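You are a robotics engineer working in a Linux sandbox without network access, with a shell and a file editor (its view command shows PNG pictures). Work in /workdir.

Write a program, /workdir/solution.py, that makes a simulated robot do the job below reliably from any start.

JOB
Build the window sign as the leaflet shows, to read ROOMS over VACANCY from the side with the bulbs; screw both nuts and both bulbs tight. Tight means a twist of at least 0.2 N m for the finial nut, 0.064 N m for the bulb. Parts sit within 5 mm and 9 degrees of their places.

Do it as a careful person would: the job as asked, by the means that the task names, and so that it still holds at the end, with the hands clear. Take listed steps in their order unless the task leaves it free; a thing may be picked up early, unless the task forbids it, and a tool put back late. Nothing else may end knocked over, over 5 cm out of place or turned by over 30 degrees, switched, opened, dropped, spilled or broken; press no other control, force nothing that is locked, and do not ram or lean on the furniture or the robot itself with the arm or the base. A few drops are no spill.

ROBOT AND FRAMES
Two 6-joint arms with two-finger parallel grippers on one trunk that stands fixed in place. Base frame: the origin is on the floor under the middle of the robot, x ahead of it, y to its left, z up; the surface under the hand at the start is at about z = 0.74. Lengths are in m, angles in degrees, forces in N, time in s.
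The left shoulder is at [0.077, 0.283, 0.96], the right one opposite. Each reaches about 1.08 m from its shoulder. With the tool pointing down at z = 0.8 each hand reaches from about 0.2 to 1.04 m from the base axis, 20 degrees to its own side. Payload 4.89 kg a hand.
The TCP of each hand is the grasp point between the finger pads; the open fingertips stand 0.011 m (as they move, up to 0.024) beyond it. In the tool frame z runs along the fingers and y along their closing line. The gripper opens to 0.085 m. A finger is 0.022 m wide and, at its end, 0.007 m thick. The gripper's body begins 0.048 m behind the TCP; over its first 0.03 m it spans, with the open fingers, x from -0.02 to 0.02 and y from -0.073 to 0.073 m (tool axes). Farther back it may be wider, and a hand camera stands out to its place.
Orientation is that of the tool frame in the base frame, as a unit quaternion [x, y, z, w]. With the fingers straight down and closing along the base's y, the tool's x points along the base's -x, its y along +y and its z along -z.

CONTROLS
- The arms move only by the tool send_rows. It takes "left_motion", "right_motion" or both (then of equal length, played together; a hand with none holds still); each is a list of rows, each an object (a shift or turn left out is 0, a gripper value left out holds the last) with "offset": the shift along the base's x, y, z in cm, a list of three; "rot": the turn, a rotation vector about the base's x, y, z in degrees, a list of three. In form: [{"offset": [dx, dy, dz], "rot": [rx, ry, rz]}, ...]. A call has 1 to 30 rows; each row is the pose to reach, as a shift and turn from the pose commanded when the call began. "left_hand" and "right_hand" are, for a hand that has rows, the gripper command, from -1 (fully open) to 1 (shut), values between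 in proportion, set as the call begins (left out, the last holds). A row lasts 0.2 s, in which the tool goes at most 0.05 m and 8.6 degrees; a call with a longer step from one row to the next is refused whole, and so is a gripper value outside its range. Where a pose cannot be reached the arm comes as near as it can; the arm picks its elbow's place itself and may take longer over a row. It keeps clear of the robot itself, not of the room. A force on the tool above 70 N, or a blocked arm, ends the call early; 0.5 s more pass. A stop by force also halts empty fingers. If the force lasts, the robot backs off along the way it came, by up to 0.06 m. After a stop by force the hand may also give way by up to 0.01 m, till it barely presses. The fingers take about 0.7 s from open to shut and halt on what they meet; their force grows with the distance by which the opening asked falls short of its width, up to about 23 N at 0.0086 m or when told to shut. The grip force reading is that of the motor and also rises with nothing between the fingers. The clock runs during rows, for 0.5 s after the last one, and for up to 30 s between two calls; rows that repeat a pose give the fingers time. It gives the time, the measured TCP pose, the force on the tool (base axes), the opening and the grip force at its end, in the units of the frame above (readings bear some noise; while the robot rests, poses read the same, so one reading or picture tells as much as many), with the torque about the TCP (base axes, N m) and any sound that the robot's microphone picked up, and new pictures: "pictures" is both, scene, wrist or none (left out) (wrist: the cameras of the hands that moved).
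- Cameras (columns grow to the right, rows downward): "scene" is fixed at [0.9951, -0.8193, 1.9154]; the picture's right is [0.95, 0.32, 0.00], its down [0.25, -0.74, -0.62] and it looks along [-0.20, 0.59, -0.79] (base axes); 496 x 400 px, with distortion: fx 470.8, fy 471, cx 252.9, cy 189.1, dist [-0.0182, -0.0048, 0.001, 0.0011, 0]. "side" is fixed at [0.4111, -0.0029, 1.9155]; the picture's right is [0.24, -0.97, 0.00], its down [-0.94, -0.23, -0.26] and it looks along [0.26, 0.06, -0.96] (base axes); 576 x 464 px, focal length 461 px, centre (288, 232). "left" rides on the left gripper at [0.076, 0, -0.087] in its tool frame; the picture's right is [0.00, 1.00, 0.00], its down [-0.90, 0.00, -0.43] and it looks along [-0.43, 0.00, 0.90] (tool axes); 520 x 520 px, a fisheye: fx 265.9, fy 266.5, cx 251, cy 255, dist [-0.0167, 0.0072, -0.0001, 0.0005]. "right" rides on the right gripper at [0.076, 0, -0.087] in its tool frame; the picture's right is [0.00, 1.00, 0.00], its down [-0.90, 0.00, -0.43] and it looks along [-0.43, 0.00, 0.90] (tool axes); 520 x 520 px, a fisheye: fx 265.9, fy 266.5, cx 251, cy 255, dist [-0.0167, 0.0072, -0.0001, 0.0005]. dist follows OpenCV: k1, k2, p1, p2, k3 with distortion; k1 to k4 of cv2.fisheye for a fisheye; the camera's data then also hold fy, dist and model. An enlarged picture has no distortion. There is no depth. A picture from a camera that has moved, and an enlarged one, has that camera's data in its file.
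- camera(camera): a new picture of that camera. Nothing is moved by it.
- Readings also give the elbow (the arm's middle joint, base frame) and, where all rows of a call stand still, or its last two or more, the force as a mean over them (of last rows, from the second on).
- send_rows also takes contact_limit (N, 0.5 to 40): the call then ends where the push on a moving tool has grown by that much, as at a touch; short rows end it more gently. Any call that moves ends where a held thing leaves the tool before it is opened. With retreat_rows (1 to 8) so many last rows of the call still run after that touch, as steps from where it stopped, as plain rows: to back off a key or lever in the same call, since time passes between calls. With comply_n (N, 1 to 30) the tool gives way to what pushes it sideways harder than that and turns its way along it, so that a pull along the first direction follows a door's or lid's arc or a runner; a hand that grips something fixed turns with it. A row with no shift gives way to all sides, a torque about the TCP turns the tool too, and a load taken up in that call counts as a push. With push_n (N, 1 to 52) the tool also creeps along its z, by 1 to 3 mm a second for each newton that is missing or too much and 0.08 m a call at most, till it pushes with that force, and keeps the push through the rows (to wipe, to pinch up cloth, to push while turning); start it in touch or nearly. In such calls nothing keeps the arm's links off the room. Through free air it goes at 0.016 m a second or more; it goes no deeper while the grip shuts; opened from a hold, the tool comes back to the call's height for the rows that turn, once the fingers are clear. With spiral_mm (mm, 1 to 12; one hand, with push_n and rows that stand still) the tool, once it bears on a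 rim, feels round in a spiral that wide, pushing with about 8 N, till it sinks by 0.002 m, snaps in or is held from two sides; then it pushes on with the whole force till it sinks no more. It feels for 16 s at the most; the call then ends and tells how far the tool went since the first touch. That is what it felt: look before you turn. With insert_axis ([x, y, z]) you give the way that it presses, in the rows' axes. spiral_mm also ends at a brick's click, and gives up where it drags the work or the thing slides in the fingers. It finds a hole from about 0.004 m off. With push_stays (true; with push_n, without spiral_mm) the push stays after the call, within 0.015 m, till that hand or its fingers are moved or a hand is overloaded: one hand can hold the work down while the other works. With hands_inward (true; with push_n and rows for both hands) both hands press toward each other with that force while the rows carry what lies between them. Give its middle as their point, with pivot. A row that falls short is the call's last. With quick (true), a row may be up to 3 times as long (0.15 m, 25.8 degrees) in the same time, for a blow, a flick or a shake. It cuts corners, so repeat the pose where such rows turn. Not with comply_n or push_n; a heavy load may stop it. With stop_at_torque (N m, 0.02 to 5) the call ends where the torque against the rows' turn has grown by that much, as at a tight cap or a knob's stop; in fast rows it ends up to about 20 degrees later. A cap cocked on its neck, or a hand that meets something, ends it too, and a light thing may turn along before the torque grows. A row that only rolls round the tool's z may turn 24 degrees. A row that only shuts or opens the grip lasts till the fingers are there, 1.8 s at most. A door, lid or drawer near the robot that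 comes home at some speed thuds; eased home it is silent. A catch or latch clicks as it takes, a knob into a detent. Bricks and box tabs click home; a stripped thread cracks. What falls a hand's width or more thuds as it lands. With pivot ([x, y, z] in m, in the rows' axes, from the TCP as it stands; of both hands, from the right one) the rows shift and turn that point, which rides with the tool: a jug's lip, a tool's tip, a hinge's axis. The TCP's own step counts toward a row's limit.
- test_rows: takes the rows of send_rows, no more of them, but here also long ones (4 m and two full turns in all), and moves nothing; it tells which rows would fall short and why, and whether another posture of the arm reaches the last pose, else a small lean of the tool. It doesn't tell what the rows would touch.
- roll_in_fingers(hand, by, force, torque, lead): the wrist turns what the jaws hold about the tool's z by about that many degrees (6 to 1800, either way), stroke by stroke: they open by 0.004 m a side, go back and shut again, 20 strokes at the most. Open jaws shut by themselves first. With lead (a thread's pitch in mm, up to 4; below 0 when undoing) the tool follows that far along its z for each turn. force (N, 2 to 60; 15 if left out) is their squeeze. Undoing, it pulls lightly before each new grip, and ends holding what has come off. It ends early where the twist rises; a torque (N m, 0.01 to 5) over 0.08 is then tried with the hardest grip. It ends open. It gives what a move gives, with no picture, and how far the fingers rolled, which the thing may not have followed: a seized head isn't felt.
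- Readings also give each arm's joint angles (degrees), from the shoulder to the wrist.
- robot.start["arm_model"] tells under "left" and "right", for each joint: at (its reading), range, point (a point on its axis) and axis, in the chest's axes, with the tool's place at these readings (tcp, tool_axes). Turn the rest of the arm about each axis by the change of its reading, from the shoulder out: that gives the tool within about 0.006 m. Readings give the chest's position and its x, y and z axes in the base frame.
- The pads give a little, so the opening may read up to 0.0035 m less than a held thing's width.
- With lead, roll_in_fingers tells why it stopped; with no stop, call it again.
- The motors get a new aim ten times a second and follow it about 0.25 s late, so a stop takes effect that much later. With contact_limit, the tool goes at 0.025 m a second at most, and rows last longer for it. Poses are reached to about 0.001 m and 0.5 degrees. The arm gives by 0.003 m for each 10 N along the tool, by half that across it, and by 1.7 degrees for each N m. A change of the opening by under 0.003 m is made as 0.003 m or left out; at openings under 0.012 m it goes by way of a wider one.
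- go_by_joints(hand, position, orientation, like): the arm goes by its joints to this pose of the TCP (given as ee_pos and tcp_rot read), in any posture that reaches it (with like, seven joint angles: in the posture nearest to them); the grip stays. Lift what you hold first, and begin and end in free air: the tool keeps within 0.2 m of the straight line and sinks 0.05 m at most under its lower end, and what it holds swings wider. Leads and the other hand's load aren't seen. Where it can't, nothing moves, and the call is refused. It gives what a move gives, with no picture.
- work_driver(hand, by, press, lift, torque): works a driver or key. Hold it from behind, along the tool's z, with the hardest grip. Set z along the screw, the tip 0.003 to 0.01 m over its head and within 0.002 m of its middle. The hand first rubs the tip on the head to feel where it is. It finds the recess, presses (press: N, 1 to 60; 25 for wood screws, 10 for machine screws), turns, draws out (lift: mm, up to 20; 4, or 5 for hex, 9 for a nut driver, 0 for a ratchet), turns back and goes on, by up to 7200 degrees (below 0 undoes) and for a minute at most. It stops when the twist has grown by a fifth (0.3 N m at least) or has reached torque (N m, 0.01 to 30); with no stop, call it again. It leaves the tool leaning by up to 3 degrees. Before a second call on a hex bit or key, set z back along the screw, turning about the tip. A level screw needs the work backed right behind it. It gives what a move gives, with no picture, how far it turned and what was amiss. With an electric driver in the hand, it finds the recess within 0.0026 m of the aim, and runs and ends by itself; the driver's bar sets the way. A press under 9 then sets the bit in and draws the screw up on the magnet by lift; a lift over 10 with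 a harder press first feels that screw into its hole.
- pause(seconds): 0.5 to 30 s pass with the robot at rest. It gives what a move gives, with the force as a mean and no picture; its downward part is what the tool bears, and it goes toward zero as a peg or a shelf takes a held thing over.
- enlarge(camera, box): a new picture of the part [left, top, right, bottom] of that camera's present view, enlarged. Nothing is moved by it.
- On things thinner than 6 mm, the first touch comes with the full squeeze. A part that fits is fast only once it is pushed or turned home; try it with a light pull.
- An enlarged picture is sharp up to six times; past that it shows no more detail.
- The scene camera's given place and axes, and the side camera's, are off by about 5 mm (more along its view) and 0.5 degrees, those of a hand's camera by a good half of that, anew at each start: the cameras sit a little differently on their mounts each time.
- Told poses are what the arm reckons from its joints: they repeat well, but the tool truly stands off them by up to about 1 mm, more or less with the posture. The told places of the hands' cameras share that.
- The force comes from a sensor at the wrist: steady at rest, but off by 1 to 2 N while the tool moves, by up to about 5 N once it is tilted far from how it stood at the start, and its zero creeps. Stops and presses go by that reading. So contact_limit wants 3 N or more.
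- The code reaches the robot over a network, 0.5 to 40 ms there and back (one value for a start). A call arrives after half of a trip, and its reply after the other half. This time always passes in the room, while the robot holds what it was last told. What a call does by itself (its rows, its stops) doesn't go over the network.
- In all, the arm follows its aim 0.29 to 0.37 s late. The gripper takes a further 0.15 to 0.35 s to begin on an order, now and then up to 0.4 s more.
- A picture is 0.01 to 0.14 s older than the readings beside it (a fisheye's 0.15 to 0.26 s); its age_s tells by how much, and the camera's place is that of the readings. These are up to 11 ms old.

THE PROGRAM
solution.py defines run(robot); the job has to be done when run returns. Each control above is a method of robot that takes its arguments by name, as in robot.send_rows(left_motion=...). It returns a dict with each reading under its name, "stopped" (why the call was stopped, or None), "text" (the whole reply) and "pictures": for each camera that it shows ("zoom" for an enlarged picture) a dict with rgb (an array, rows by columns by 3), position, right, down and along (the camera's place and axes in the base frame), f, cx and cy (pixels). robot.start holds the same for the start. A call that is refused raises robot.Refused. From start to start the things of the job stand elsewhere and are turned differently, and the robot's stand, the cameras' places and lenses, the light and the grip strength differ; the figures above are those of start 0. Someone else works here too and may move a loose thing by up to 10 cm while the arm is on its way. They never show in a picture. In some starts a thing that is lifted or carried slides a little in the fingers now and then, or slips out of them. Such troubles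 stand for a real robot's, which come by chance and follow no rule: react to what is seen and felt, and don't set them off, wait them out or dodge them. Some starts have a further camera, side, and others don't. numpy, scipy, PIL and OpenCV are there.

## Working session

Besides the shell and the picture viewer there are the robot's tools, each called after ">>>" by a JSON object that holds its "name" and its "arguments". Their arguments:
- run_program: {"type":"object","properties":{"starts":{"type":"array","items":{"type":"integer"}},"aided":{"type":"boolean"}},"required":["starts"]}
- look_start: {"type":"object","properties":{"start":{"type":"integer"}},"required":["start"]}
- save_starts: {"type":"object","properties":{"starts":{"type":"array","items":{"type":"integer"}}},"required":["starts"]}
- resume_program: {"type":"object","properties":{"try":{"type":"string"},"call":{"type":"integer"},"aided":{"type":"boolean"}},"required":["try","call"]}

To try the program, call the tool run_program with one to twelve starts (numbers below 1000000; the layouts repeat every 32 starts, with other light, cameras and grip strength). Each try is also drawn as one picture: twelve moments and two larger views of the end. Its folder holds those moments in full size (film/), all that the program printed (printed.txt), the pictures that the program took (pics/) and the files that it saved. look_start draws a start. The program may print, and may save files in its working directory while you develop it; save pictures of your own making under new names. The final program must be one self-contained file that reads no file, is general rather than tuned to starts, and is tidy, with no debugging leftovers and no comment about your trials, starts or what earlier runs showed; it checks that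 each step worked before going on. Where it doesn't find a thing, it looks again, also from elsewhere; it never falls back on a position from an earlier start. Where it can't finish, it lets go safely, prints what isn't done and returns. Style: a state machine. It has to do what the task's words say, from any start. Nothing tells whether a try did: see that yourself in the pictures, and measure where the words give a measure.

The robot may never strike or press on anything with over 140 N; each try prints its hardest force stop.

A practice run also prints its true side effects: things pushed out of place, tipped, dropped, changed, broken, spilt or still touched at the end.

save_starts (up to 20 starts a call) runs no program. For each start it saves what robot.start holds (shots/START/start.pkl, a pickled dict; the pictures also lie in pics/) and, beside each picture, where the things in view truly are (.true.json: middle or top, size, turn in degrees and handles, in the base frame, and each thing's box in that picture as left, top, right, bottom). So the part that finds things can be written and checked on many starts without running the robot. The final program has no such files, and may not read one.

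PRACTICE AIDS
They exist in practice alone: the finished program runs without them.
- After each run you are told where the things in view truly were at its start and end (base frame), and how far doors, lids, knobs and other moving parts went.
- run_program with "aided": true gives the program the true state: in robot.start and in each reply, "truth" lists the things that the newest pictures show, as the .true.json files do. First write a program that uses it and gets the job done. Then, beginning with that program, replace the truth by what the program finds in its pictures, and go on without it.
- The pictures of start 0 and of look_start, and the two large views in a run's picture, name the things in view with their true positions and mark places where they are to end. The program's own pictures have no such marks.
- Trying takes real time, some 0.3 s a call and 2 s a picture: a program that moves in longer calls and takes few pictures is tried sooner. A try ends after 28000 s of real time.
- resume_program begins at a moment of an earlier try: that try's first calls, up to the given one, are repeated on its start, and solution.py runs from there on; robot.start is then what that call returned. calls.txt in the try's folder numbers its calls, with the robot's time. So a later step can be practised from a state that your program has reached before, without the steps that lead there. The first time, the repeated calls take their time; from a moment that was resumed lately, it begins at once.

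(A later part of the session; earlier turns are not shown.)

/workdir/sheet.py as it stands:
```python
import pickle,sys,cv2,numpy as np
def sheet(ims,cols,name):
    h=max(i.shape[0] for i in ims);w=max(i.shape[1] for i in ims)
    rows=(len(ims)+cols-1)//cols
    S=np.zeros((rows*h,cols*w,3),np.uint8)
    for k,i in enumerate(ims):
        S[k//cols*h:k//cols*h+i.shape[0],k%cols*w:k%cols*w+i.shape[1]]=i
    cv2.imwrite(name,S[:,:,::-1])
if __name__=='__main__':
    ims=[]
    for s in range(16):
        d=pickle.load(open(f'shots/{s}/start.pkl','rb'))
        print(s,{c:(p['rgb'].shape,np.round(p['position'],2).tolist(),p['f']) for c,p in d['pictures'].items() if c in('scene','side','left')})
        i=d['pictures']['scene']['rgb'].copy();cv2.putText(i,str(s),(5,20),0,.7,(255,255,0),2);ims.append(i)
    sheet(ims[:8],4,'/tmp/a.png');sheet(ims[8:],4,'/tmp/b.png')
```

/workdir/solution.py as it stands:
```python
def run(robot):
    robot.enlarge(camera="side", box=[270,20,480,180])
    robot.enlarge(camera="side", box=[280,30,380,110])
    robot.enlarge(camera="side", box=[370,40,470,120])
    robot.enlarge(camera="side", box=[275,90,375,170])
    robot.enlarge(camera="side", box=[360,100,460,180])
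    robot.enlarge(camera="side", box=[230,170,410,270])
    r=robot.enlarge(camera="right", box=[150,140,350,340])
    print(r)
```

View /tmp/a.png

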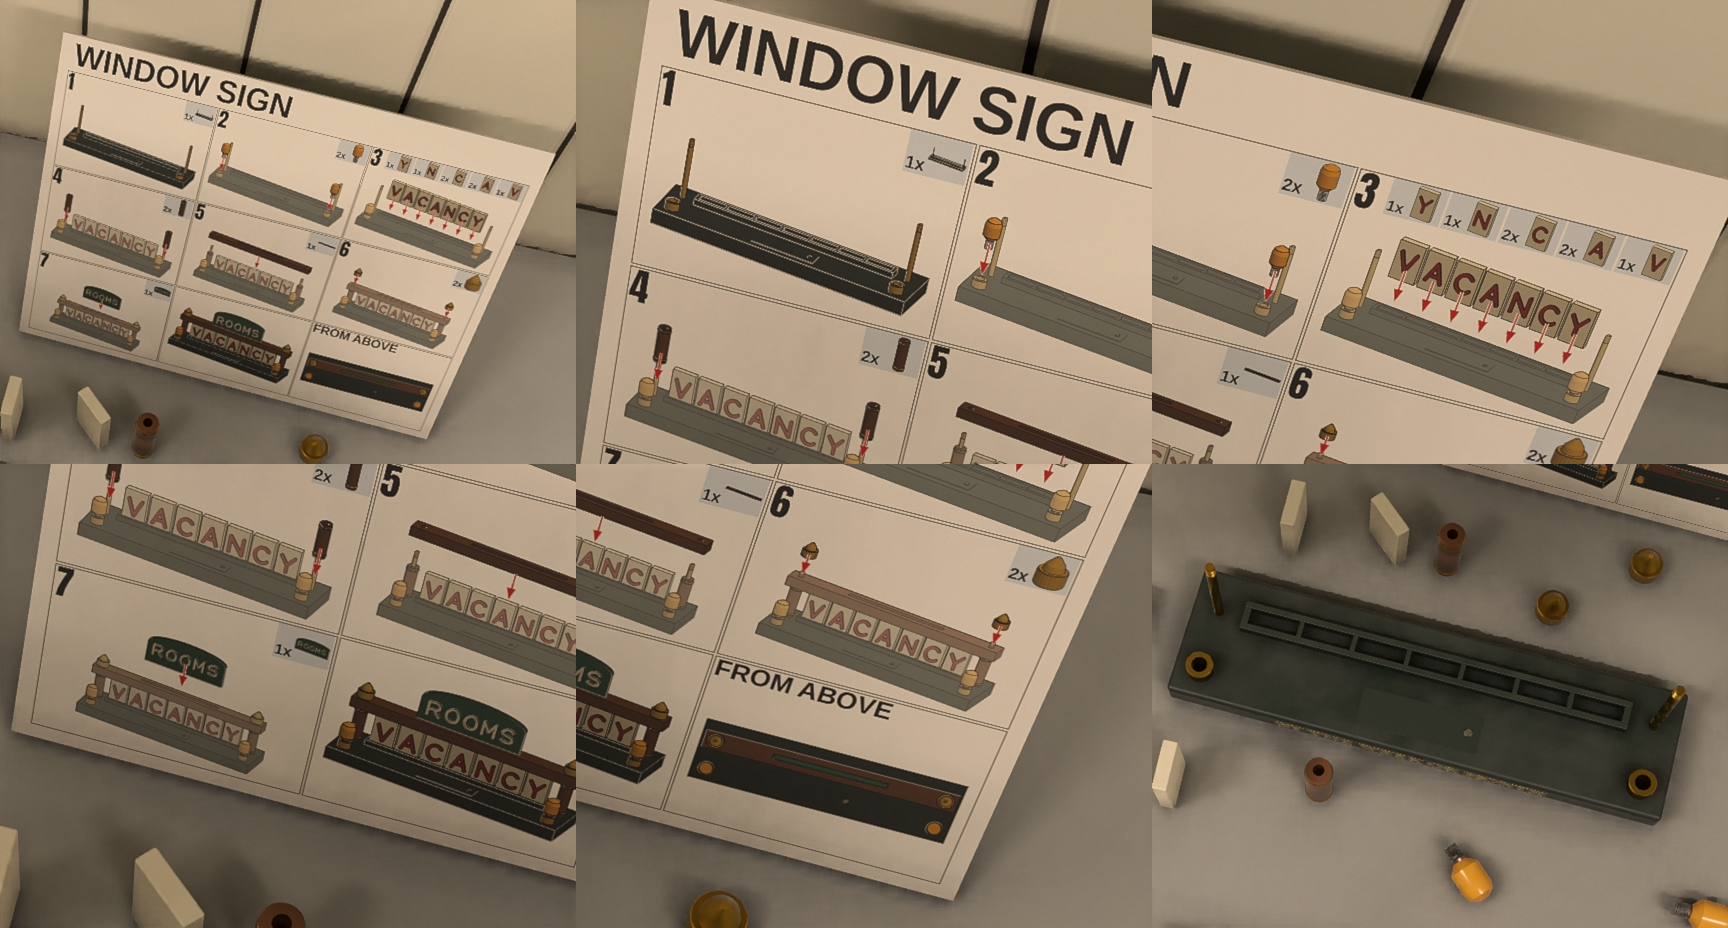

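```bash
cd /workdir; cat > tr.py <<'E'
import json,glob,numpy as np
def truth(s):
    T=[]
    for f in sorted(glob.glob(f'shots/{s}/pics/*.true.json')):
        for t in json.load(open(f))['things']:
            if not any(u['name']==t['name'] and np.allclose(u['centre'],t['centre'],atol=.002) for u in T): T.append(t)
    return sorted(T,key=lambda t:t['name'])
if __name__=='__main__':
  for s in range(16):
    print(s,len(truth(s)),'; '.join(f"{t['name'].replace('letter ','').replace(' tile','')} {t['centre'][0]:.3f},{t['centre'][1]:.3f},{t['centre'][2]:.3f} {t['yaw']:.0f}/{t['tilt']}" for t in truth(s)))
E
python3 tr.py
```

```text
0 16 bulb 0.637,-0.055,0.752 144/93; bulb 0.648,-0.243,0.752 -174/93; finial nut 0.873,-0.076,0.754 146/0; finial nut 0.929,-0.144,0.754 90/0; a 0.652,0.193,0.772 -178/0; a 0.898,0.071,0.772 47/0; c 0.547,0.409,0.772 -43/0; c 0.691,0.332,0.772 15/0; n 0.694,0.534,0.772 112/0; v 0.889,0.152,0.772 -180/0; y 0.893,0.348,0.772 38/0; pillar 0.892,0.019,0.773 -93/0; pillar 0.676,0.075,0.773 -4/0; rooms board 0.846,-0.365,0.786 -71/0; sign foot 0.770,0.009,0.803 -91/0; top rail 0.531,-0.043,0.750 -86/0
1 16 bulb 0.860,-0.412,0.752 91/90; bulb 0.789,-0.313,0.752 41/93; finial nut 0.537,-0.220,0.754 28/0; finial nut 0.580,-0.295,0.754 -173/0; a 0.912,0.205,0.772 -165/0; a 0.686,0.373,0.772 -175/0; c 0.763,0.540,0.772 -171/0; c 0.506,0.093,0.772 -66/0; n 0.555,0.302,0.772 -110/0; v 0.858,0.446,0.772 94/0; y 0.913,0.481,0.772 -78/0; pillar 0.533,-0.344,0.773 -147/0; pillar 0.702,-0.229,0.773 -152/0; rooms board 0.885,-0.224,0.786 -116/0; sign foot 0.735,0.077,0.803 -89/0; top rail 0.603,0.013,0.750 -80/0
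2 16 bulb 0.479,-0.425,0.752 -136/93; bulb 0.540,-0.364,0.752 8/93; finial nut 0.478,-0.069,0.754 41/0; finial nut 0.885,-0.127,0.754 71/0; a 0.766,0.026,0.772 108/0; a 0.870,0.013,0.772 160/0; c 0.835,0.299,0.772 -176/0; c 0.499,0.265,0.772 -70/0; n 0.498,0.331,0.772 7/0; v 0.662,0.315,0.772 -166/0; y 0.778,0.159,0.772 -1/0; pillar 0.482,-0.260,0.773 117/0; pillar 0.598,-0.326,0.773 -147/0; rooms board 0.814,-0.398,0.786 -97/0; sign foot 0.660,-0.083,0.803 88/0; top rail 0.541,-0.051,0.750 -92/0
3 16 bulb 0.625,-0.212,0.752 106/90; bulb 0.716,-0.384,0.752 -175/93; finial nut 0.659,-0.146,0.754 -66/0; finial nut 0.667,-0.010,0.754 -58/0; a 0.690,0.193,0.772 -9/0; a 0.963,0.069,0.772 -135/0; c 0.683,0.240,0.772 157/0; c 0.899,0.106,0.772 112/0; n 0.860,0.317,0.772 -90/0; v 0.842,0.404,0.772 125/0; y 0.699,0.354,0.772 164/0; pillar 0.904,-0.369,0.773 158/0; pillar 0.609,-0.392,0.773 -25/0; rooms board 0.822,-0.421,0.786 -96/0; sign foot 0.793,-0.078,0.803 -94/0; top rail 0.541,-0.170,0.750 90/0
4 16 bulb 0.712,-0.563,0.752 50/93; bulb 0.774,-0.287,0.752 148/93; finial nut 0.630,-0.301,0.754 -46/0; finial nut 0.578,-0.314,0.754 104/0; a 0.530,0.308,0.772 162/0; a 0.706,0.524,0.772 -18/0; c 0.671,0.134,0.772 18/0; c 0.908,0.441,0.772 163/0; n 0.627,0.555,0.772 -26/0; v 0.878,0.211,0.772 12/0; y 0.603,0.156,0.772 -179/0; pillar 0.524,-0.422,0.773 174/0; pillar 0.569,-0.252,0.773 135/0; rooms board 0.868,-0.347,0.786 -104/0; sign foot 0.771,0.010,0.803 -90/0; top rail 0.533,0.049,0.750 -87/0
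5 16 bulb 0.654,-0.426,0.752 -103/93; bulb 0.617,-0.014,0.752 -54/93; finial nut 0.632,-0.182,0.754 71/0; finial nut 0.598,-0.445,0.754 4/0; a 0.639,0.135,0.772 -105/0; a 0.918,0.157,0.772 -102/0; c 0.534,0.414,0.772 137/0; c 0.868,0.363,0.772 124/0; n 0.684,0.538,0.772 158/0; v 0.603,0.257,0.772 -87/0; y 0.918,0.225,0.772 -180/0; pillar 0.969,-0.347,0.773 63/0; pillar 0.915,-0.057,0.773 151/0; rooms board 0.881,-0.229,0.786 -98/0; sign foot 0.768,0.060,0.803 -90/0; top rail 0.535,-0.026,0.750 86/0
6 16 bulb 0.615,-0.523,0.752 -69/93; bulb 0.656,-0.380,0.752 -153/90; finial nut 0.708,-0.313,0.754 -136/0; finial nut 1.041,-0.315,0.754 -55/0; a 0.738,0.043,0.772 127/0; a 0.719,0.443,0.772 -120/0; c 0.596,0.342,0.772 46/0; c 0.677,0.045,0.772 -85/0; n 0.747,0.329,0.772 129/0; v 0.727,0.167,0.772 22/0; y 0.582,0.459,0.772 163/0; pillar 0.668,-0.194,0.773 -41/0; pillar 0.581,-0.385,0.773 -116/0; rooms board 0.869,-0.430,0.786 -86/0; sign foot 0.839,-0.058,0.803 -93/0; top rail 0.601,-0.090,0.750 -91/0
7 16 bulb 0.685,-0.506,0.752 -173/93; bulb 0.674,-0.231,0.752 -170/93; finial nut 0.710,-0.028,0.754 -149/0; finial nut 0.930,-0.197,0.754 18/0; a 0.942,0.147,0.772 92/0; a 1.018,0.216,0.772 127/0; c 0.941,0.255,0.772 -2/0; c 0.705,0.142,0.772 23/0; n 0.581,0.276,0.772 34/0; v 0.922,-0.039,0.772 -52/0; y 0.606,0.458,0.772 104/0; pillar 0.942,-0.327,0.773 -117/0; pillar 0.937,-0.256,0.773 -82/0; rooms board 0.839,-0.411,0.786 -76/0; sign foot 0.822,-0.061,0.803 -90/0; top rail 0.609,-0.094,0.750 -92/0
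8 16 bulb 0.694,-0.322,0.752 -38/93; bulb 0.823,-0.453,0.752 -147/93; finial nut 0.655,-0.629,0.754 47/0; finial nut 0.518,-0.359,0.754 -6/0; a 0.679,0.303,0.772 -75/0; a 0.865,0.294,0.772 -79/0; c 0.689,0.194,0.772 -10/0; c 0.896,0.193,0.772 67/0; n 0.536,0.307,0.772 -7/0; v 0.604,-0.077,0.772 -118/0; y 0.662,0.409,0.772 16/0; pillar 0.598,-0.161,0.773 -177/0; pillar 0.596,-0.360,0.773 115/0; rooms board 0.940,-0.500,0.786 -106/0; sign foot 0.808,-0.136,0.803 -91/0; top rail 0.539,-0.123,0.750 -93/0
9 16 bulb 0.558,-0.518,0.752 -85/93; bulb 0.639,-0.504,0.752 -106/93; finial nut 0.681,-0.252,0.754 50/0; finial nut 0.496,-0.457,0.754 134/0; a 0.794,0.204,0.772 -79/0; a 0.464,0.288,0.772 135/0; c 0.507,0.542,0.772 -143/0; c 0.485,0.439,0.772 -67/0; n 0.584,0.050,0.772 168/0; v 0.805,0.101,0.772 -24/0; y 0.595,0.495,0.772 75/0; pillar 0.510,-0.343,0.773 -52/0; pillar 0.691,-0.415,0.773 70/0; rooms board 0.857,-0.341,0.786 -80/0; sign foot 0.692,0.009,0.803 -94/0; top rail 0.511,-0.073,0.750 -96/0
10 16 bulb 0.712,-0.632,0.752 15/93; bulb 0.777,-0.372,0.752 -31/93; finial nut 0.765,-0.465,0.754 -46/0; finial nut 1.000,-0.377,0.754 -97/0; a 0.715,-0.103,0.772 -51/0; a 0.932,0.160,0.772 72/0; c 0.640,0.120,0.772 152/0; c 0.800,0.122,0.772 -151/0; n 0.812,0.329,0.772 137/0; v 0.941,0.216,0.772 -23/0; y 0.806,0.255,0.772 -76/0; pillar 0.695,-0.440,0.773 150/0; pillar 0.717,-0.181,0.773 -64/0; rooms board 0.869,-0.472,0.786 -97/0; sign foot 0.899,-0.121,0.803 -92/0; top rail 0.657,-0.120,0.750 -89/0
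11 16 bulb 0.790,-0.397,0.752 -28/93; bulb 0.683,-0.453,0.752 -130/93; finial nut 0.672,-0.328,0.754 141/0; finial nut 0.563,-0.159,0.754 45/0; a 0.737,0.063,0.772 96/0; a 0.583,0.349,0.772 118/0; c 0.601,0.407,0.772 -170/0; c 0.952,-0.084,0.772 -177/0; n 0.736,0.241,0.772 118/0; v 0.913,0.294,0.772 -11/0; y 0.917,0.407,0.772 -140/0; pillar 0.956,-0.229,0.773 -156/0; pillar 0.572,-0.277,0.773 13/0; rooms board 0.866,-0.323,0.786 -91/0; sign foot 0.837,0.026,0.803 -87/0; top rail 0.649,-0.051,0.750 -94/0
12 16 bulb 0.715,-0.284,0.752 -126/93; bulb 0.628,-0.018,0.752 -174/93; finial nut 0.694,-0.015,0.754 86/0; finial nut 0.796,-0.321,0.754 -106/0; a 0.668,0.210,0.772 47/0; a 0.756,0.409,0.772 -28/0; c 0.903,0.457,0.772 -132/0; c 0.952,0.265,0.772 -68/0; n 0.772,0.561,0.772 -59/0; v 1.011,0.288,0.772 -14/0; y 0.906,0.170,0.772 32/0; pillar 0.850,-0.315,0.773 146/0; pillar 0.900,-0.201,0.773 96/0; rooms board 0.925,-0.348,0.786 -95/0; sign foot 0.797,0.004,0.803 -93/0; top rail 0.585,0.027,0.750 -90/0
13 16 bulb 0.699,-0.324,0.752 133/93; bulb 0.839,-0.375,0.752 -77/93; finial nut 0.814,-0.074,0.754 -38/0; finial nut 0.624,-0.547,0.754 69/0; a 0.483,0.214,0.772 -43/0; a 0.575,0.455,0.772 -14/0; c 0.649,0.250,0.772 171/0; c 0.671,0.296,0.772 83/0; n 0.835,0.218,0.772 112/0; v 0.708,0.451,0.772 123/0; y 0.497,0.398,0.772 118/0; pillar 0.827,-0.306,0.773 137/0; pillar 0.680,-0.267,0.773 -160/0; rooms board 0.768,-0.385,0.786 -90/0; sign foot 0.693,-0.026,0.803 -89/0; top rail 0.538,-0.025,0.750 -109/0
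14 16 bulb 0.578,-0.532,0.752 141/93; bulb 0.475,-0.424,0.752 -46/93; finial nut 0.591,-0.355,0.754 -109/0; finial nut 0.748,-0.327,0.754 -149/0; a 0.487,0.198,0.772 -143/0; a 0.648,0.289,0.772 134/0; c 0.500,0.360,0.772 -37/0; c 0.856,0.156,0.772 25/0; n 0.841,0.248,0.772 62/0; v 0.829,-0.057,0.772 -33/0; y 0.624,0.431,0.772 -61/0; pillar 0.535,-0.342,0.773 74/0; pillar 0.626,-0.113,0.773 163/0; rooms board 0.862,-0.340,0.786 -113/0; sign foot 0.724,-0.039,0.803 -91/0; top rail 0.546,-0.061,0.750 81/0
15 16 bulb 1.010,-0.203,0.752 78/93; bulb 0.837,-0.429,0.752 -14/93; finial nut 0.832,-0.300,0.754 -169/0; finial nut 0.691,-0.460,0.754 -14/0; a 0.796,0.261,0.772 -53/0; a 0.949,0.198,0.772 -135/0; c 0.686,0.507,0.772 -159/0; c 0.791,0.374,0.772 34/0; n 0.763,0.492,0.772 18/0; v 0.643,0.343,0.772 129/0; y 0.741,0.097,0.772 -66/0; pillar 0.667,-0.338,0.773 122/0; pillar 0.733,-0.182,0.773 101/0; rooms board 0.982,-0.343,0.786 -73/0; sign foot 0.854,-0.007,0.803 -89/0; top rail 0.667,-0.041,0.750 -86/0
```

```bash
mkdir -p /workdir/dev; cd /workdir; python3 - <<'E'
import pickle,numpy as np
for s in (0,1,10,13):
    d=pickle.load(open(f'shots/{s}/start.pkl','rb'))
    print(d['chest position'])
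    for a in ('left','right'):
        m=d['arm_model'][a];P=np.array(m['point']);A=np.array(m['axis']);q=m['at']
        lat=A[1];rad=np.array([lat[1],-lat[0],0])
        o=P[0]
        print(s,a,q,[np.round([(p-o)@rad,(p-o)@lat,p[2]],4).tolist() for p in list(P[3:])+[np.array(m['tcp'])]], np.round(np.array(m['tcp'])+d['chest position']-d[a+'_ee_pos'],4))
        print('   ',np.hypot((P[3]-o)@rad,P[3][2]),np.hypot((P[4]-P[3])@rad,P[4][2]-P[3][2]), np.degrees(np.arctan2((P[3]-o)@rad,P[3][2])), np.degrees(np.arctan2((P[4]-P[3])@rad,P[4][2]-P[3][2])))
for s in range(16):
    d=pickle.load(open(f'shots/{s}/start.pkl','rb'))
    p=d['pictures']['left']; print(s,p['f'],p['cx'],p['cy'],p['fy'],p['dist'], d['left_ee_pos'],d['right_ee_pos'])
E
```

```text
[-0.0002, -0.0, 0.96]
0 left [-6.98, 12.51, 0.0, 85.47, 98.06, 90.06, -7.02] [[0.092, -0.007, 0.4149], [0.4803, -0.007, 0.3605], [0.4803, -0.1339, 0.3605], [0.5804, -0.1339, 0.2606], [0.5807, -0.1337, 0.1186]] [-0.0001  0.0002  0.0001]
    0.4249837249414622 0.39207515075360944 12.50617370786943 97.97545756223467
0 right [0.89, 12.85, 0.0, 86.29, 99.12, 90.0, 0.92] [[0.0945, 0.007, 0.4144], [0.4816, 0.007, 0.3521], [0.4816, 0.134, 0.3521], [0.5816, 0.1339, 0.2521], [0.5815, 0.1339, 0.1101]] [-0.0002  0.0001 -0.0001]
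    0.42504351280355473 0.392036714625059 12.849134670756495 99.1438483996709
[0.0001, -0.0, 0.9601]
1 left [4.59, 4.58, 0.0, 97.39, 101.97, 89.99, 4.58] [[0.034, -0.007, 0.4236], [0.4174, -0.007, 0.3424], [0.4175, -0.134, 0.3424], [0.5174, -0.134, 0.2424], [0.5174, -0.134, 0.1003]] [0.0001 0.0002 0.0002]
    0.4249598602855493 0.391936569886457 4.584866547445015 101.95693205520269
1 right [-1.98, 14.89, 0.0, 91.12, 106.0, 90.01, -1.95] [[0.1092, 0.007, 0.4107], [0.4859, 0.007, 0.3026], [0.486, 0.134, 0.3026], [0.586, 0.134, 0.2026], [0.586, 0.134, 0.0605]] [ 0.0001 -0.0001  0.0002]
    0.4249756387545639 0.3919266600158888 14.892810631661634 106.01070252446885
[-0.0001, -0.0001, 0.96]
10 left [24.37, 16.98, 0.0, 84.24, 101.2, 89.95, 24.49] [[0.1241, -0.007, 0.4065], [0.5086, -0.007, 0.3302], [0.5086, -0.134, 0.3302], [0.6086, -0.134, 0.2301], [0.6085, -0.1342, 0.0881]] [-0.0001 -0.0002  0.0001]
    0.4250349546935682 0.391934145508007 16.982908549747844 101.22577144904355
10 right [-10.09, -5.44, 0.0, 109.96, 104.49, 90.0, -10.08] [[-0.0403, 0.0069, 0.4231], [0.3392, 0.007, 0.3248], [0.3392, 0.134, 0.3248], [0.4391, 0.134, 0.2247], [0.439, 0.134, 0.0827]] [0.     0.0002 0.0002]
    0.4250185960667614 0.3920640350061006 -5.446141824345404 104.52037956552076
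[0.0001, -0.0001, 0.96]
13 left [16.21, 9.98, 0.0, 100.0, 110.0, 89.9, 16.12] [[0.0737, -0.007, 0.4186], [0.442, -0.007, 0.2846], [0.4421, -0.1341, 0.2846], [0.5421, -0.1341, 0.1847], [0.5422, -0.1344, 0.0426]] [ 0.0001 -0.0002 -0.0002]
    0.4250363415760174 0.39196609605062543 9.983750347254405 109.9906201647774
13 right [-4.5, -2.38, 0.0, 106.37, 103.96, 90.06, -4.5] [[-0.0177, 0.007, 0.4246], [0.3627, 0.007, 0.3299], [0.3627, 0.134, 0.3299], [0.4626, 0.1339, 0.2298], [0.4626, 0.1337, 0.0878]] [-0.  0.  0.]
    0.42496902975020673 0.3919829931372749 -2.387927359702512 103.98052728884805
0 265.9 251.0 255.0 266.5 [-0.0167  0.0072 -0.0001  0.0005] [0.6525, 0.3576, 1.0785] [0.6393, -0.2771, 1.0702]
1 265.9 251.0 255.0 266.5 [-0.0167  0.0072 -0.0001  0.0005] [0.565, 0.2448, 1.0602] [0.6503, -0.3063, 1.0204]
2 265.9 251.0 255.0 266.5 [-0.0167  0.0072 -0.0001  0.0005] [0.6378, 0.248, 1.0101] [0.5111, -0.2297, 1.071]
3 265.9 251.0 255.0 266.5 [-0.0167  0.0072 -0.0001  0.0005] [0.5816, 0.1837, 1.001] [0.6528, -0.3529, 0.9889]
4 265.9 251.0 255.0 266.5 [-0.0167  0.0072 -0.0001  0.0005] [0.6101, 0.2203, 1.0691] [0.6353, -0.3042, 1.0097]
5 265.9 251.0 255.0 266.5 [-0.0167  0.0072 -0.0001  0.0005] [0.5062, 0.24, 1.0398] [0.5427, -0.1395, 1.0047]
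6 265.9 251.0 255.0 266.5 [-0.0167  0.0072 -0.0001  0.0005] [0.5394, 0.1524, 1.0478] [0.5287, -0.3125, 1.0876]
7 265.9 251.0 255.0 266.5 [-0.0167  0.0072 -0.0001  0.0005] [0.5267, 0.1921, 1.036] [0.5977, -0.2524, 1.018]
8 265.9 251.0 255.0 266.5 [-0.0167  0.0072 -0.0001  0.0005] [0.5831, 0.1409, 1.0048] [0.6239, -0.4604, 1.057]
9 265.9 251.0 255.0 266.5 [-0.0167  0.0072 -0.0001  0.0005] [0.5389, 0.155, 1.0888] [0.5752, -0.3024, 1.0952]
10 265.9 251.0 255.0 266.5 [-0.0167  0.0072 -0.0001  0.0005] [0.5589, 0.0468, 1.048] [0.5156, -0.3653, 1.0425]
11 265.9 251.0 255.0 266.5 [-0.0167  0.0072 -0.0001  0.0005] [0.6508, 0.1517, 0.9914] [0.5605, -0.3783, 1.0338]
12 265.9 251.0 255.0 266.5 [-0.0167  0.0072 -0.0001  0.0005] [0.5188, 0.2127, 1.0439] [0.6291, -0.1934, 1.0248]
13 265.9 251.0 255.0 266.5 [-0.0167  0.0072 -0.0001  0.0005] [0.5431, 0.1397, 1.0028] [0.5318, -0.3231, 1.0478]
14 265.9 251.0 255.0 266.5 [-0.0167  0.0072 -0.0001  0.0005] [0.5707, 0.1637, 1.0858] [0.6377, -0.4733, 1.0189]
15 265.9 251.0 255.0 266.5 [-0.0167  0.0072 -0.0001  0.0005] [0.5185, 0.2134, 1.0261] [0.5762, -0.2833, 1.0617]
```

```bash
cd /workdir; cat > dev/base.py <<'E'
import numpy as np, cv2, pickle
from scipy.spatial.transform import Rotation as Rot
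R0=np.diag([-1.,1,-1]); SIDE={'left':1,'right':-1}
CAMP=np.array([0.0765,0,-0.087])
def rz(a): return Rot.from_euler('z',a,degrees=True).as_matrix()
def rv(v): return Rot.from_rotvec(np.asarray(v,float),degrees=True).as_matrix()
def ik(arm,p,R):
    s=SIDE[arm]; P=p-0.242*R[:,2]-np.array([.06,.42*s,.96])
    r=np.hypot(P[0],P[1])
    if r<0.15: return None
    h=np.degrees(np.arctan2(P[1],P[0])+np.arcsin(s*.134/r))
    phi,a,b=Rot.from_matrix(rz(-h)@R@R0).as_euler('YXZ',degrees=True)
    u=np.sqrt(r*r-.134**2)-.1*np.cos(np.radians(phi)); w=P[2]+.1*np.sin(np.radians(phi))
    c=(u*u+w*w-.425**2-.392**2)/(2*.425*.392)
    if abs(c)>1: return None
    q3=np.arccos(c); q1=np.arctan2(u,w)-np.arctan2(.392*np.sin(q3),.425+.392*c)
    q1,q3=np.degrees([q1,q3])
    return np.array([-s*h,q1,0,q3,q1+q3-phi,90+s*a,s*b])
def pose(yaw,tilt=(0,0)):
    return rv([tilt[0],tilt[1],0])@rz(yaw)@R0
def split(R):
    z=R[:,2]; ax=np.cross([0,0,-1.],z); n=np.linalg.norm(ax)
    t=ax/n*np.degrees(np.arctan2(n,-z[2])) if n>1e-9 else np.zeros(3)
    M=rv(t).T@R@R0
    return np.degrees(np.arctan2(M[1,0],M[0,0])),t[:2]
class Bot:
    def __init__(s,robot): s.r=robot; s.last=robot.start; s.n=0
    def note(s,r):
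        s.n+=1
        if 'left_ee_pos' in r: s.last=r
        return r
    def tcp(s,arm): return np.array(s.last[arm+'_ee_pos']),Rot.from_quat(s.last[arm+'_tcp_rot']).as_matrix()
    def go(s,arm,p,R=None,hand=None,step=0.04,hold=0,**kw):
        p=np.asarray(p,float);p0,Ra=s.tcp(arm)
        if R is None: R=Ra
        y0,t0=split(Ra);y1,t1=split(R)
        q=ik(arm,p,R);qa=s.last[arm+'_joint angles'];sd=SIDE[arm]
        if q is None: print('no ik',p);q=np.array(qa)
        want=sd*((q[6]-qa[6])-(q[0]-qa[0]))
        dy=(y1-y0+180)%360-180; dy+=360*round((want-dy)/360)
        n=int(np.ceil(max(np.linalg.norm(p-p0)/step,(abs(dy)+np.linalg.norm(t1-t0))/8,1)))
        way=[(p0+(p-p0)*k/n,pose(y0+dy*k/n,t0+(t1-t0)*k/n)) for k in range(1,n+1)]+[(p,R)]*hold
        pa=p0
        while way:
            part,way=way[:20],way[20:]
            rows=[{'offset':((a-pa)*100).tolist(),'rot':Rot.from_matrix(b@Ra.T).as_rotvec(degrees=True).tolist()} for a,b in part]
            k={arm+'_motion':rows}
            if hand is not None:k[arm+'_hand']=hand
            r=s.note(s.r.send_rows(**k,**kw))
            if r['stopped']: print('stopped',r['stopped']);break
            pa,Ra=part[-1]
        return r
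    def cam(s,arm):
        p,R=s.tcp(arm);a=np.radians(25.5)
        return p+R@CAMP, R@np.array([[0,1,0],[-np.cos(a),0,-np.sin(a)],[-np.sin(a),0,np.cos(a)]]).T
    def zoom(s,arm,X,rad):
        c,A=s.cam(arm);d=A.T@(np.asarray(X)-c);L=np.linalg.norm(d)
        th=np.arccos(d[2]/L);u=d[:2]/max(np.hypot(*d[:2]),1e-9)*th*266+[251,255]
        h=max(rad/L*266,43)
        box=[max(u[0]-h,0),max(u[1]-h,0),min(u[0]+h,519),min(u[1]+h,519)]
        r=s.note(s.r.enlarge(camera=arm,box=[int(b) for b in box]))
        return r['pictures']['zoom']
    def view(s,arm,X,dist,yaw,lean,off=12):
        """camera looks at X from dist; view ray leans by lean from vertical along heading yaw"""
        a=25.5+off
        R=rz(yaw)@rv([0,-(lean-a+2*off),0])@R0
        ray=rz(yaw)@np.array([np.sin(np.radians(lean)),0,-np.cos(np.radians(lean))])
        return np.asarray(X)-ray*dist-R@CAMP,R
E
cat > dev/e1.py <<'E'
def run(robot):
    b=Bot(robot)
    def shot(arm,X,rad,dist,yaw,lean,name):
        p,R=b.view(arm,X,dist,yaw,lean)
        if ik(arm,p,R) is None: print('unreachable',name); return
        p0,_=b.tcp(arm)
        if np.linalg.norm(p-p0)>0.02:
            b.go(arm,[p0[0],p0[1],max(p0[2],0.93)])
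            b.go(arm,[p[0],p[1],max(p[2],0.93)],R)
        r=b.go(arm,p,R,hold=1)
        q,Q=b.tcp(arm)
        b.zoom(arm,X,rad); print(b.n,name,np.round(p,3),np.round((q-p)*1000,1),np.round(Rot.from_matrix(Q@R.T).as_rotvec(degrees=True),2),r[arm+'_joint angles'],np.round(ik(arm,q,Q),1))
    A='right'
    shot(A,[0.648,-0.243,0.752],0.04,0.2,0,10,'bulb')
    shot(A,[0.648,-0.243,0.752],0.04,0.2,90,40,'bulb')
    shot(A,[0.77,-0.17,0.78],0.075,0.27,0,10,'foot end')
    shot(A,[0.77,-0.17,0.80],0.075,0.27,90,45,'foot end')
    shot(A,[0.79,-0.176,0.85],0.02,0.2,60,45,'post')
    shot(A,[0.74,-0.175,0.77],0.02,0.2,60,35,'socket')
    shot(A,[0.79,-0.1,0.77],0.04,0.23,0,10,'pocket')
    shot(A,[0.873,-0.076,0.754],0.03,0.25,20,40,'nut')
    shot(A,[0.676,0.075,0.773],0.04,0.25,30,40,'pillar')
    shot(A,[0.545,-0.2,0.75],0.05,0.2,0,10,'rail')
    shot(A,[0.545,-0.2,0.75],0.05,0.22,90,50,'rail')
    shot(A,[0.533,-0.1,0.75],0.05,0.2,0,10,'rail')
    shot(A,[0.846,-0.365,0.786],0.11,0.28,19,45,'board')
    shot(A,[0.846,-0.365,0.786],0.11,0.28,199,35,'board')
    shot(A,[0.846,-0.365,0.786],0.11,0.28,109,35,'board')
    shot(A,[0.63,-0.38,0.75],0.07,0.25,20,30,'holder')
    A='left'
    shot(A,[0.652,0.193,0.772],0.045,0.22,-70,45,'tile')
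    shot(A,[0.652,0.193,0.772],0.045,0.22,110,45,'tile')
    shot(A,[0.547,0.409,0.772],0.045,0.22,47,45,'tile')
    shot(A,[0.78,0.36,0.772],0.12,0.3,0,35,'rack')
    r=robot.camera(camera='left')
E
cat dev/base.py dev/e1.py > solution.py
```

```text
(no output)
```

>>> {"name": "run_program", "arguments": {"starts": [0]}}

```text
start 0: the program ran to its end; ended at 98 s after 76 calls; force stops 0; side effects: none; picture: runs/004_start0/film.png
truly, at the start (base frame, m): sign foot middle [0.77, 0.009, 0.803], turned -91.0 degrees; letter v tile middle [0.889, 0.152, 0.772], turned -180.0 degrees; letter a tile middle [0.652, 0.193, 0.772], turned -178.0 degrees; letter c tile middle [0.547, 0.409, 0.772], turned -43.0 degrees; letter a tile middle [0.898, 0.071, 0.772], turned 47.0 degrees; letter n tile middle [0.694, 0.534, 0.772], turned 112.0 degrees; letter c tile middle [0.691, 0.332, 0.772], turned 15.0 degrees; letter y tile middle [0.893, 0.348, 0.772], turned 38.0 degrees; top rail middle [0.531, -0.043, 0.75], turned -86.0 degrees; rooms board middle [0.846, -0.365, 0.786], turned -71.0 degrees; pillar middle [0.892, 0.019, 0.773], turned -93.0 degrees; pillar middle [0.676, 0.075, 0.773], turned -4.0 degrees; finial nut middle [0.873, -0.076, 0.754], turned 146.0 degrees; bulb middle [0.637, -0.055, 0.752], turned 144.0 degrees; finial nut middle [0.929, -0.144, 0.754], turned 90.0 degrees; bulb middle [0.648, -0.243, 0.752], turned -174.0 degrees
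truly, at the end (base frame, m): sign foot middle [0.77, 0.009, 0.803], turned -91.0 degrees; letter v tile middle [0.889, 0.152, 0.772], turned -180.0 degrees; letter a tile middle [0.652, 0.193, 0.772], turned -178.0 degrees; letter c tile middle [0.547, 0.409, 0.772], turned -43.0 degrees; letter a tile middle [0.898, 0.071, 0.772], turned 47.0 degrees; letter n tile middle [0.694, 0.534, 0.772], turned 112.0 degrees; letter c tile middle [0.691, 0.332, 0.772], turned 15.0 degrees; letter y tile middle [0.893, 0.348, 0.772], turned 38.0 degrees; top rail middle [0.531, -0.043, 0.75], turned -86.0 degrees; rooms board middle [0.846, -0.365, 0.786], turned -71.0 degrees; pillar middle [0.892, 0.019, 0.773], turned -93.0 degrees; pillar middle [0.676, 0.075, 0.773], turned -4.0 degrees; finial nut middle [0.873, -0.076, 0.754], turned 146.0 degrees; bulb middle [0.637, -0.055, 0.752], turned 144.0 degrees; finial nut middle [0.929, -0.144, 0.754], turned 90.0 degrees; bulb middle [0.648, -0.243, 0.752], turned -174.0 degrees
9.5  8.9]
16 foot end [ 0.77  -0.25   0.957] [-0.2 -0.3 -0.5] [0.01 0.13 0.12] [-7.4, 33.5, 0.0, 77.9, 106.7, 58.8, -98.8] [ -7.4  33.5   0.   78.  106.8  58.8 -98.8]
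20 post [ 0.775 -0.203  0.957] [-0.2 -0.4 -0.4] [-0.28  0.12 -0.06] [-2.2, 29.5, 0.0, 90.0, 135.4, 62.8, -58.4] [ -2.2  29.5   0.   90.  135.3  62.8 -58.3]
24 socket [ 0.734 -0.185  0.881] [ 0.   0.5 -0. ] [ 0.   -0.05 -0.04] [2.2, 31.8, 0.0, 95.2, 139.0, 72.0, -55.9] [  2.2  31.8   0.   95.1 138.9  71.9 -55.8]
28 pocket [ 0.821 -0.1    0.905] [0.3 0.5 0. ] [0.46 0.4  0.1 ] [13.1, 53.7, 0.0, 44.9, 94.9, 88.7, 13.0] [13.1 53.7  0.  44.9 94.9 88.7 12.9]
30 nut [ 0.823 -0.094  0.902] [-0.2 -0.6  0.4] [-0.21 -0.31 -0.29] [13.0, 41.8, 0.0, 79.4, 147.7, 87.2, -6.2] [ 13.   41.8   0.   79.4 147.8  87.2  -6.2]
34 pillar [0.63  0.048 0.921] [ 0.9 -0.4  0.4] [0.41 0.27 0.36] [28.5, 30.1, 0.0, 96.7, 153.3, 88.8, -1.5] [ 28.5  30.1   0.   96.6 153.2  88.7  -1.5]
38 rail [ 0.581 -0.2    0.855] [-0.1  0.2 -0.1] [ 0.11  0.05 -0.  ] [8.9, 22.4, 0.0, 107.2, 126.1, 89.3, 8.9] [  8.9  22.4   0.  107.2 126.1  89.3   8.9]
42 rail [ 0.545 -0.255  0.867] [-0.4 -0.4  0.4] [ 0.01  0.1  -0.05] [-13.6, 14.5, 0.0, 123.7, 128.2, 54.7, -106.8] [ -13.6   14.5    0.   123.7  128.2   54.7 -106.7]
46 rail [ 0.569 -0.1    0.855] [0.2 0.  0.4] [-0.01 -0.06 -0.23] [18.8, 26.2, 0.0, 101.1, 124.1, 88.9, 19.0] [ 18.8  26.2   0.  101.2 124.1  88.9  19. ]
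50 board [ 0.763 -0.393  0.95 ] [0.3 0.4 0. ] [-0.01 -0.04  0.13] [-14.7, 23.4, 0.0, 104.2, 154.8, 73.1, -29.6] [-14.7  23.5   0.  104.2 154.6  73.1 -29.7]
unreachable board
54 board [ 0.865 -0.419  0.962] [ 0.4 -0.4 -0.1] [ 0.24 -0.01  0.04] [-15.0, 52.7, 0.0, 38.6, 78.8, 72.1, -126.0] [ -15.    52.7    0.    38.6   78.8   72.1 -126. ]
58 holder [ 0.605 -0.389  0.905] [-0.1  0.7 -0.8] [-0.29  0.45 -0.12] [-15.1, 10.3, 0.0, 122.1, 145.8, 81.0, -33.9] [-15.   10.3   0.  122.1 145.7  81.  -33.9]
62 tile [0.637 0.235 0.893] [-0.3 -0.3 -0.1] [ 0.33  0.17 -0.4 ] [-7.3, 19.4, 0.0, 114.7, 141.5, 59.6, -75.6] [ -7.2  19.4   0.  114.7 141.5  59.7 -75.6]
67 tile [0.667 0.151 0.893] [-0.   0.2 -0.1] [0.14 0.14 0.  ] [20.6, 42.4, 0.0, 68.1, 88.5, 113.5, 135.2] [ 20.6  42.3   0.   68.2  88.6 113.4 135.2]
71 tile [0.516 0.376 0.893] [0.2 0.  0.3] [0.02 0.34 0.24] [0.4, 7.1, 0.0, 137.4, 166.6, 112.8, 43.1] [  0.4   7.1   0.  137.4 166.5 112.7  43.1]
75 rack [0.711 0.36  0.965] [ 0.   0.2 -0.3] [0.   0.07 0.  ] [-7.6, 17.4, 0.0, 105.4, 144.1, 87.3, -7.0] [ -7.6  17.4   0.  105.4 144.   87.2  -7.1]
```

```bash
cd /workdir; cat > zs.py <<'E'
import sys,glob,os
from sheet import *
run=sys.argv[1];pat=sys.argv[2] if len(sys.argv)>2 else 'zoom'
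fs=sorted(glob.glob(f'{run}/pics/*{pat}*.png'))
if len(sys.argv)>3:
    a,b=map(int,sys.argv[3].split(':'));fs=[f for f in fs if a<=int(os.path.basename(f).split('_')[0])<=b]
cols=int(sys.argv[4]) if len(sys.argv)>4 else 3
sc=float(sys.argv[5]) if len(sys.argv)>5 else 1
ims=[]
for f in fs:
    i=cv2.imread(f)[:,:,::-1].copy()
    if sc!=1:i=cv2.resize(i,None,fx=sc,fy=sc,interpolation=cv2.INTER_AREA)
    cv2.putText(i,os.path.basename(f)[:-4],(5,18),0,.55,(255,255,0),1);ims.append(i)
print(len(ims));sheet(ims,cols,'/tmp/a.png')
E
ls runs/004_start0/pics | grep png | tr '\n' ' '; python3 zs.py runs/004_start0 zoom 0:9; cp /tmp/a.png /tmp/b.png;  python3 zs.py runs/004_start0 zoom 10:19
```

```text
000_left.png 000_right.png 000_scene.png 000_side.png 004_zoom.png 009_zoom.png 014_zoom.png 019_zoom.png 024_zoom.png 029_zoom.png 034_zoom.png 036_zoom.png 041_zoom.png 046_zoom.png 051_zoom.png 056_zoom.png 060_zoom.png 065_zoom.png 070_zoom.png 075_zoom.png 082_zoom.png 087_zoom.png 092_zoom.png 093_left.png 2
2
```

View /tmp/b.png

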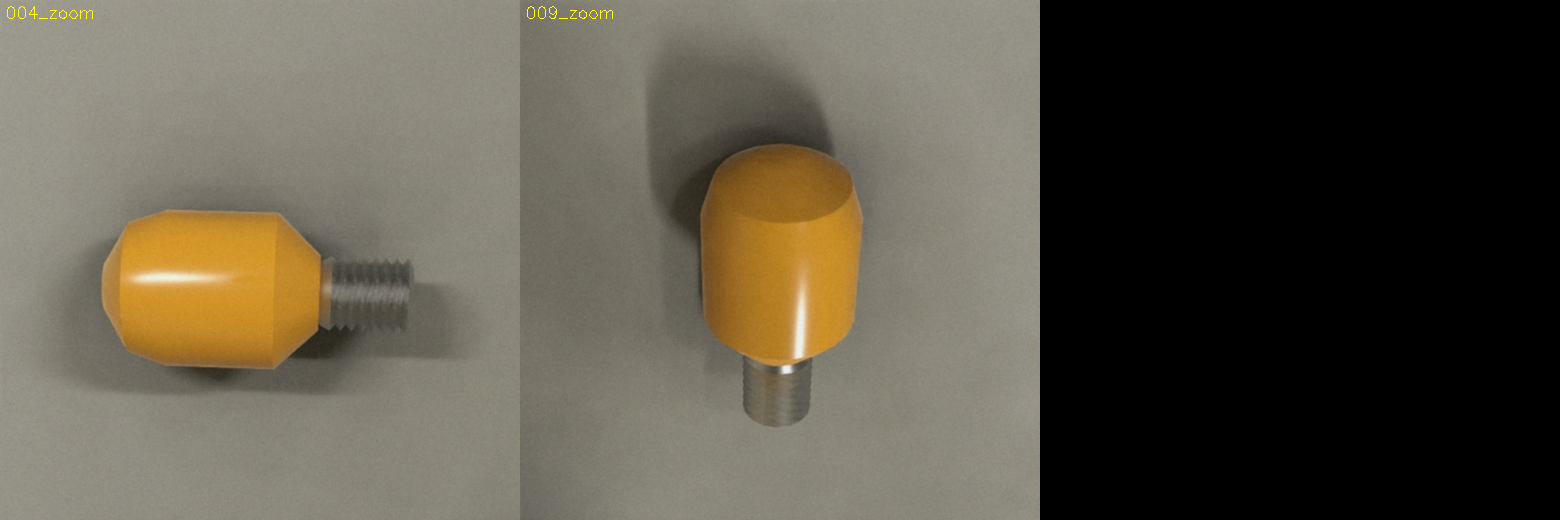

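View /tmp/a.png

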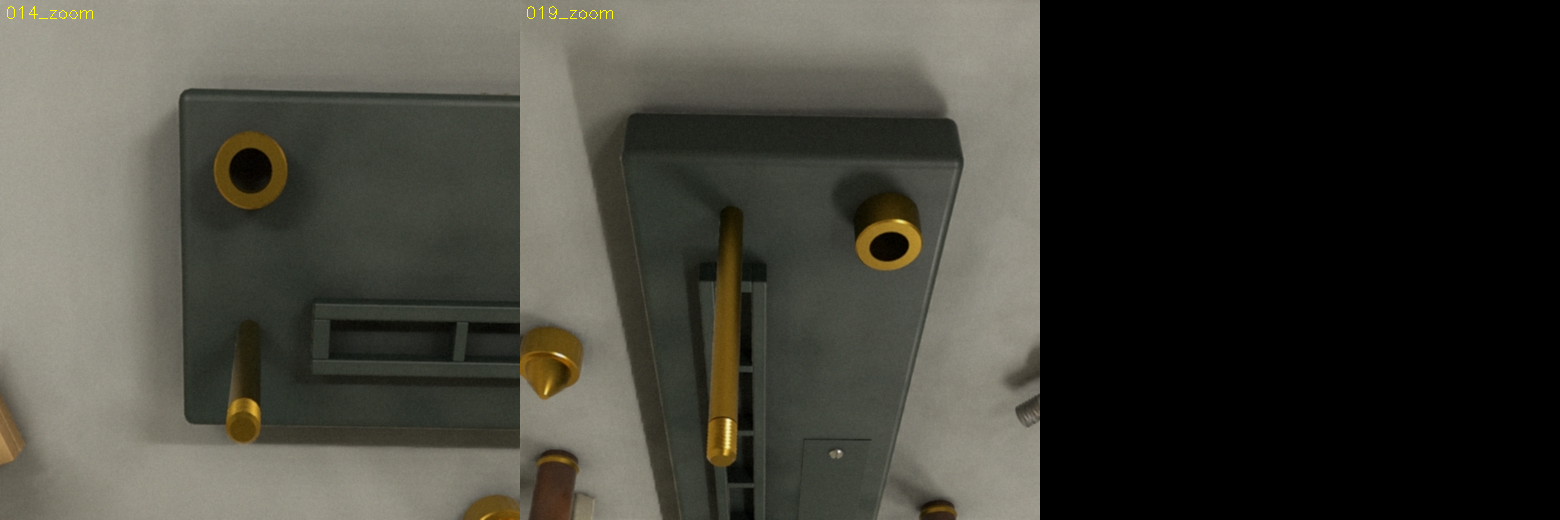

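```bash
cd /workdir; python3 zs.py runs/004_start0 zoom 20:48; cp /tmp/a.png /tmp/b.png;  python3 zs.py runs/004_start0 zoom 50:100
```

```text
6
9
```

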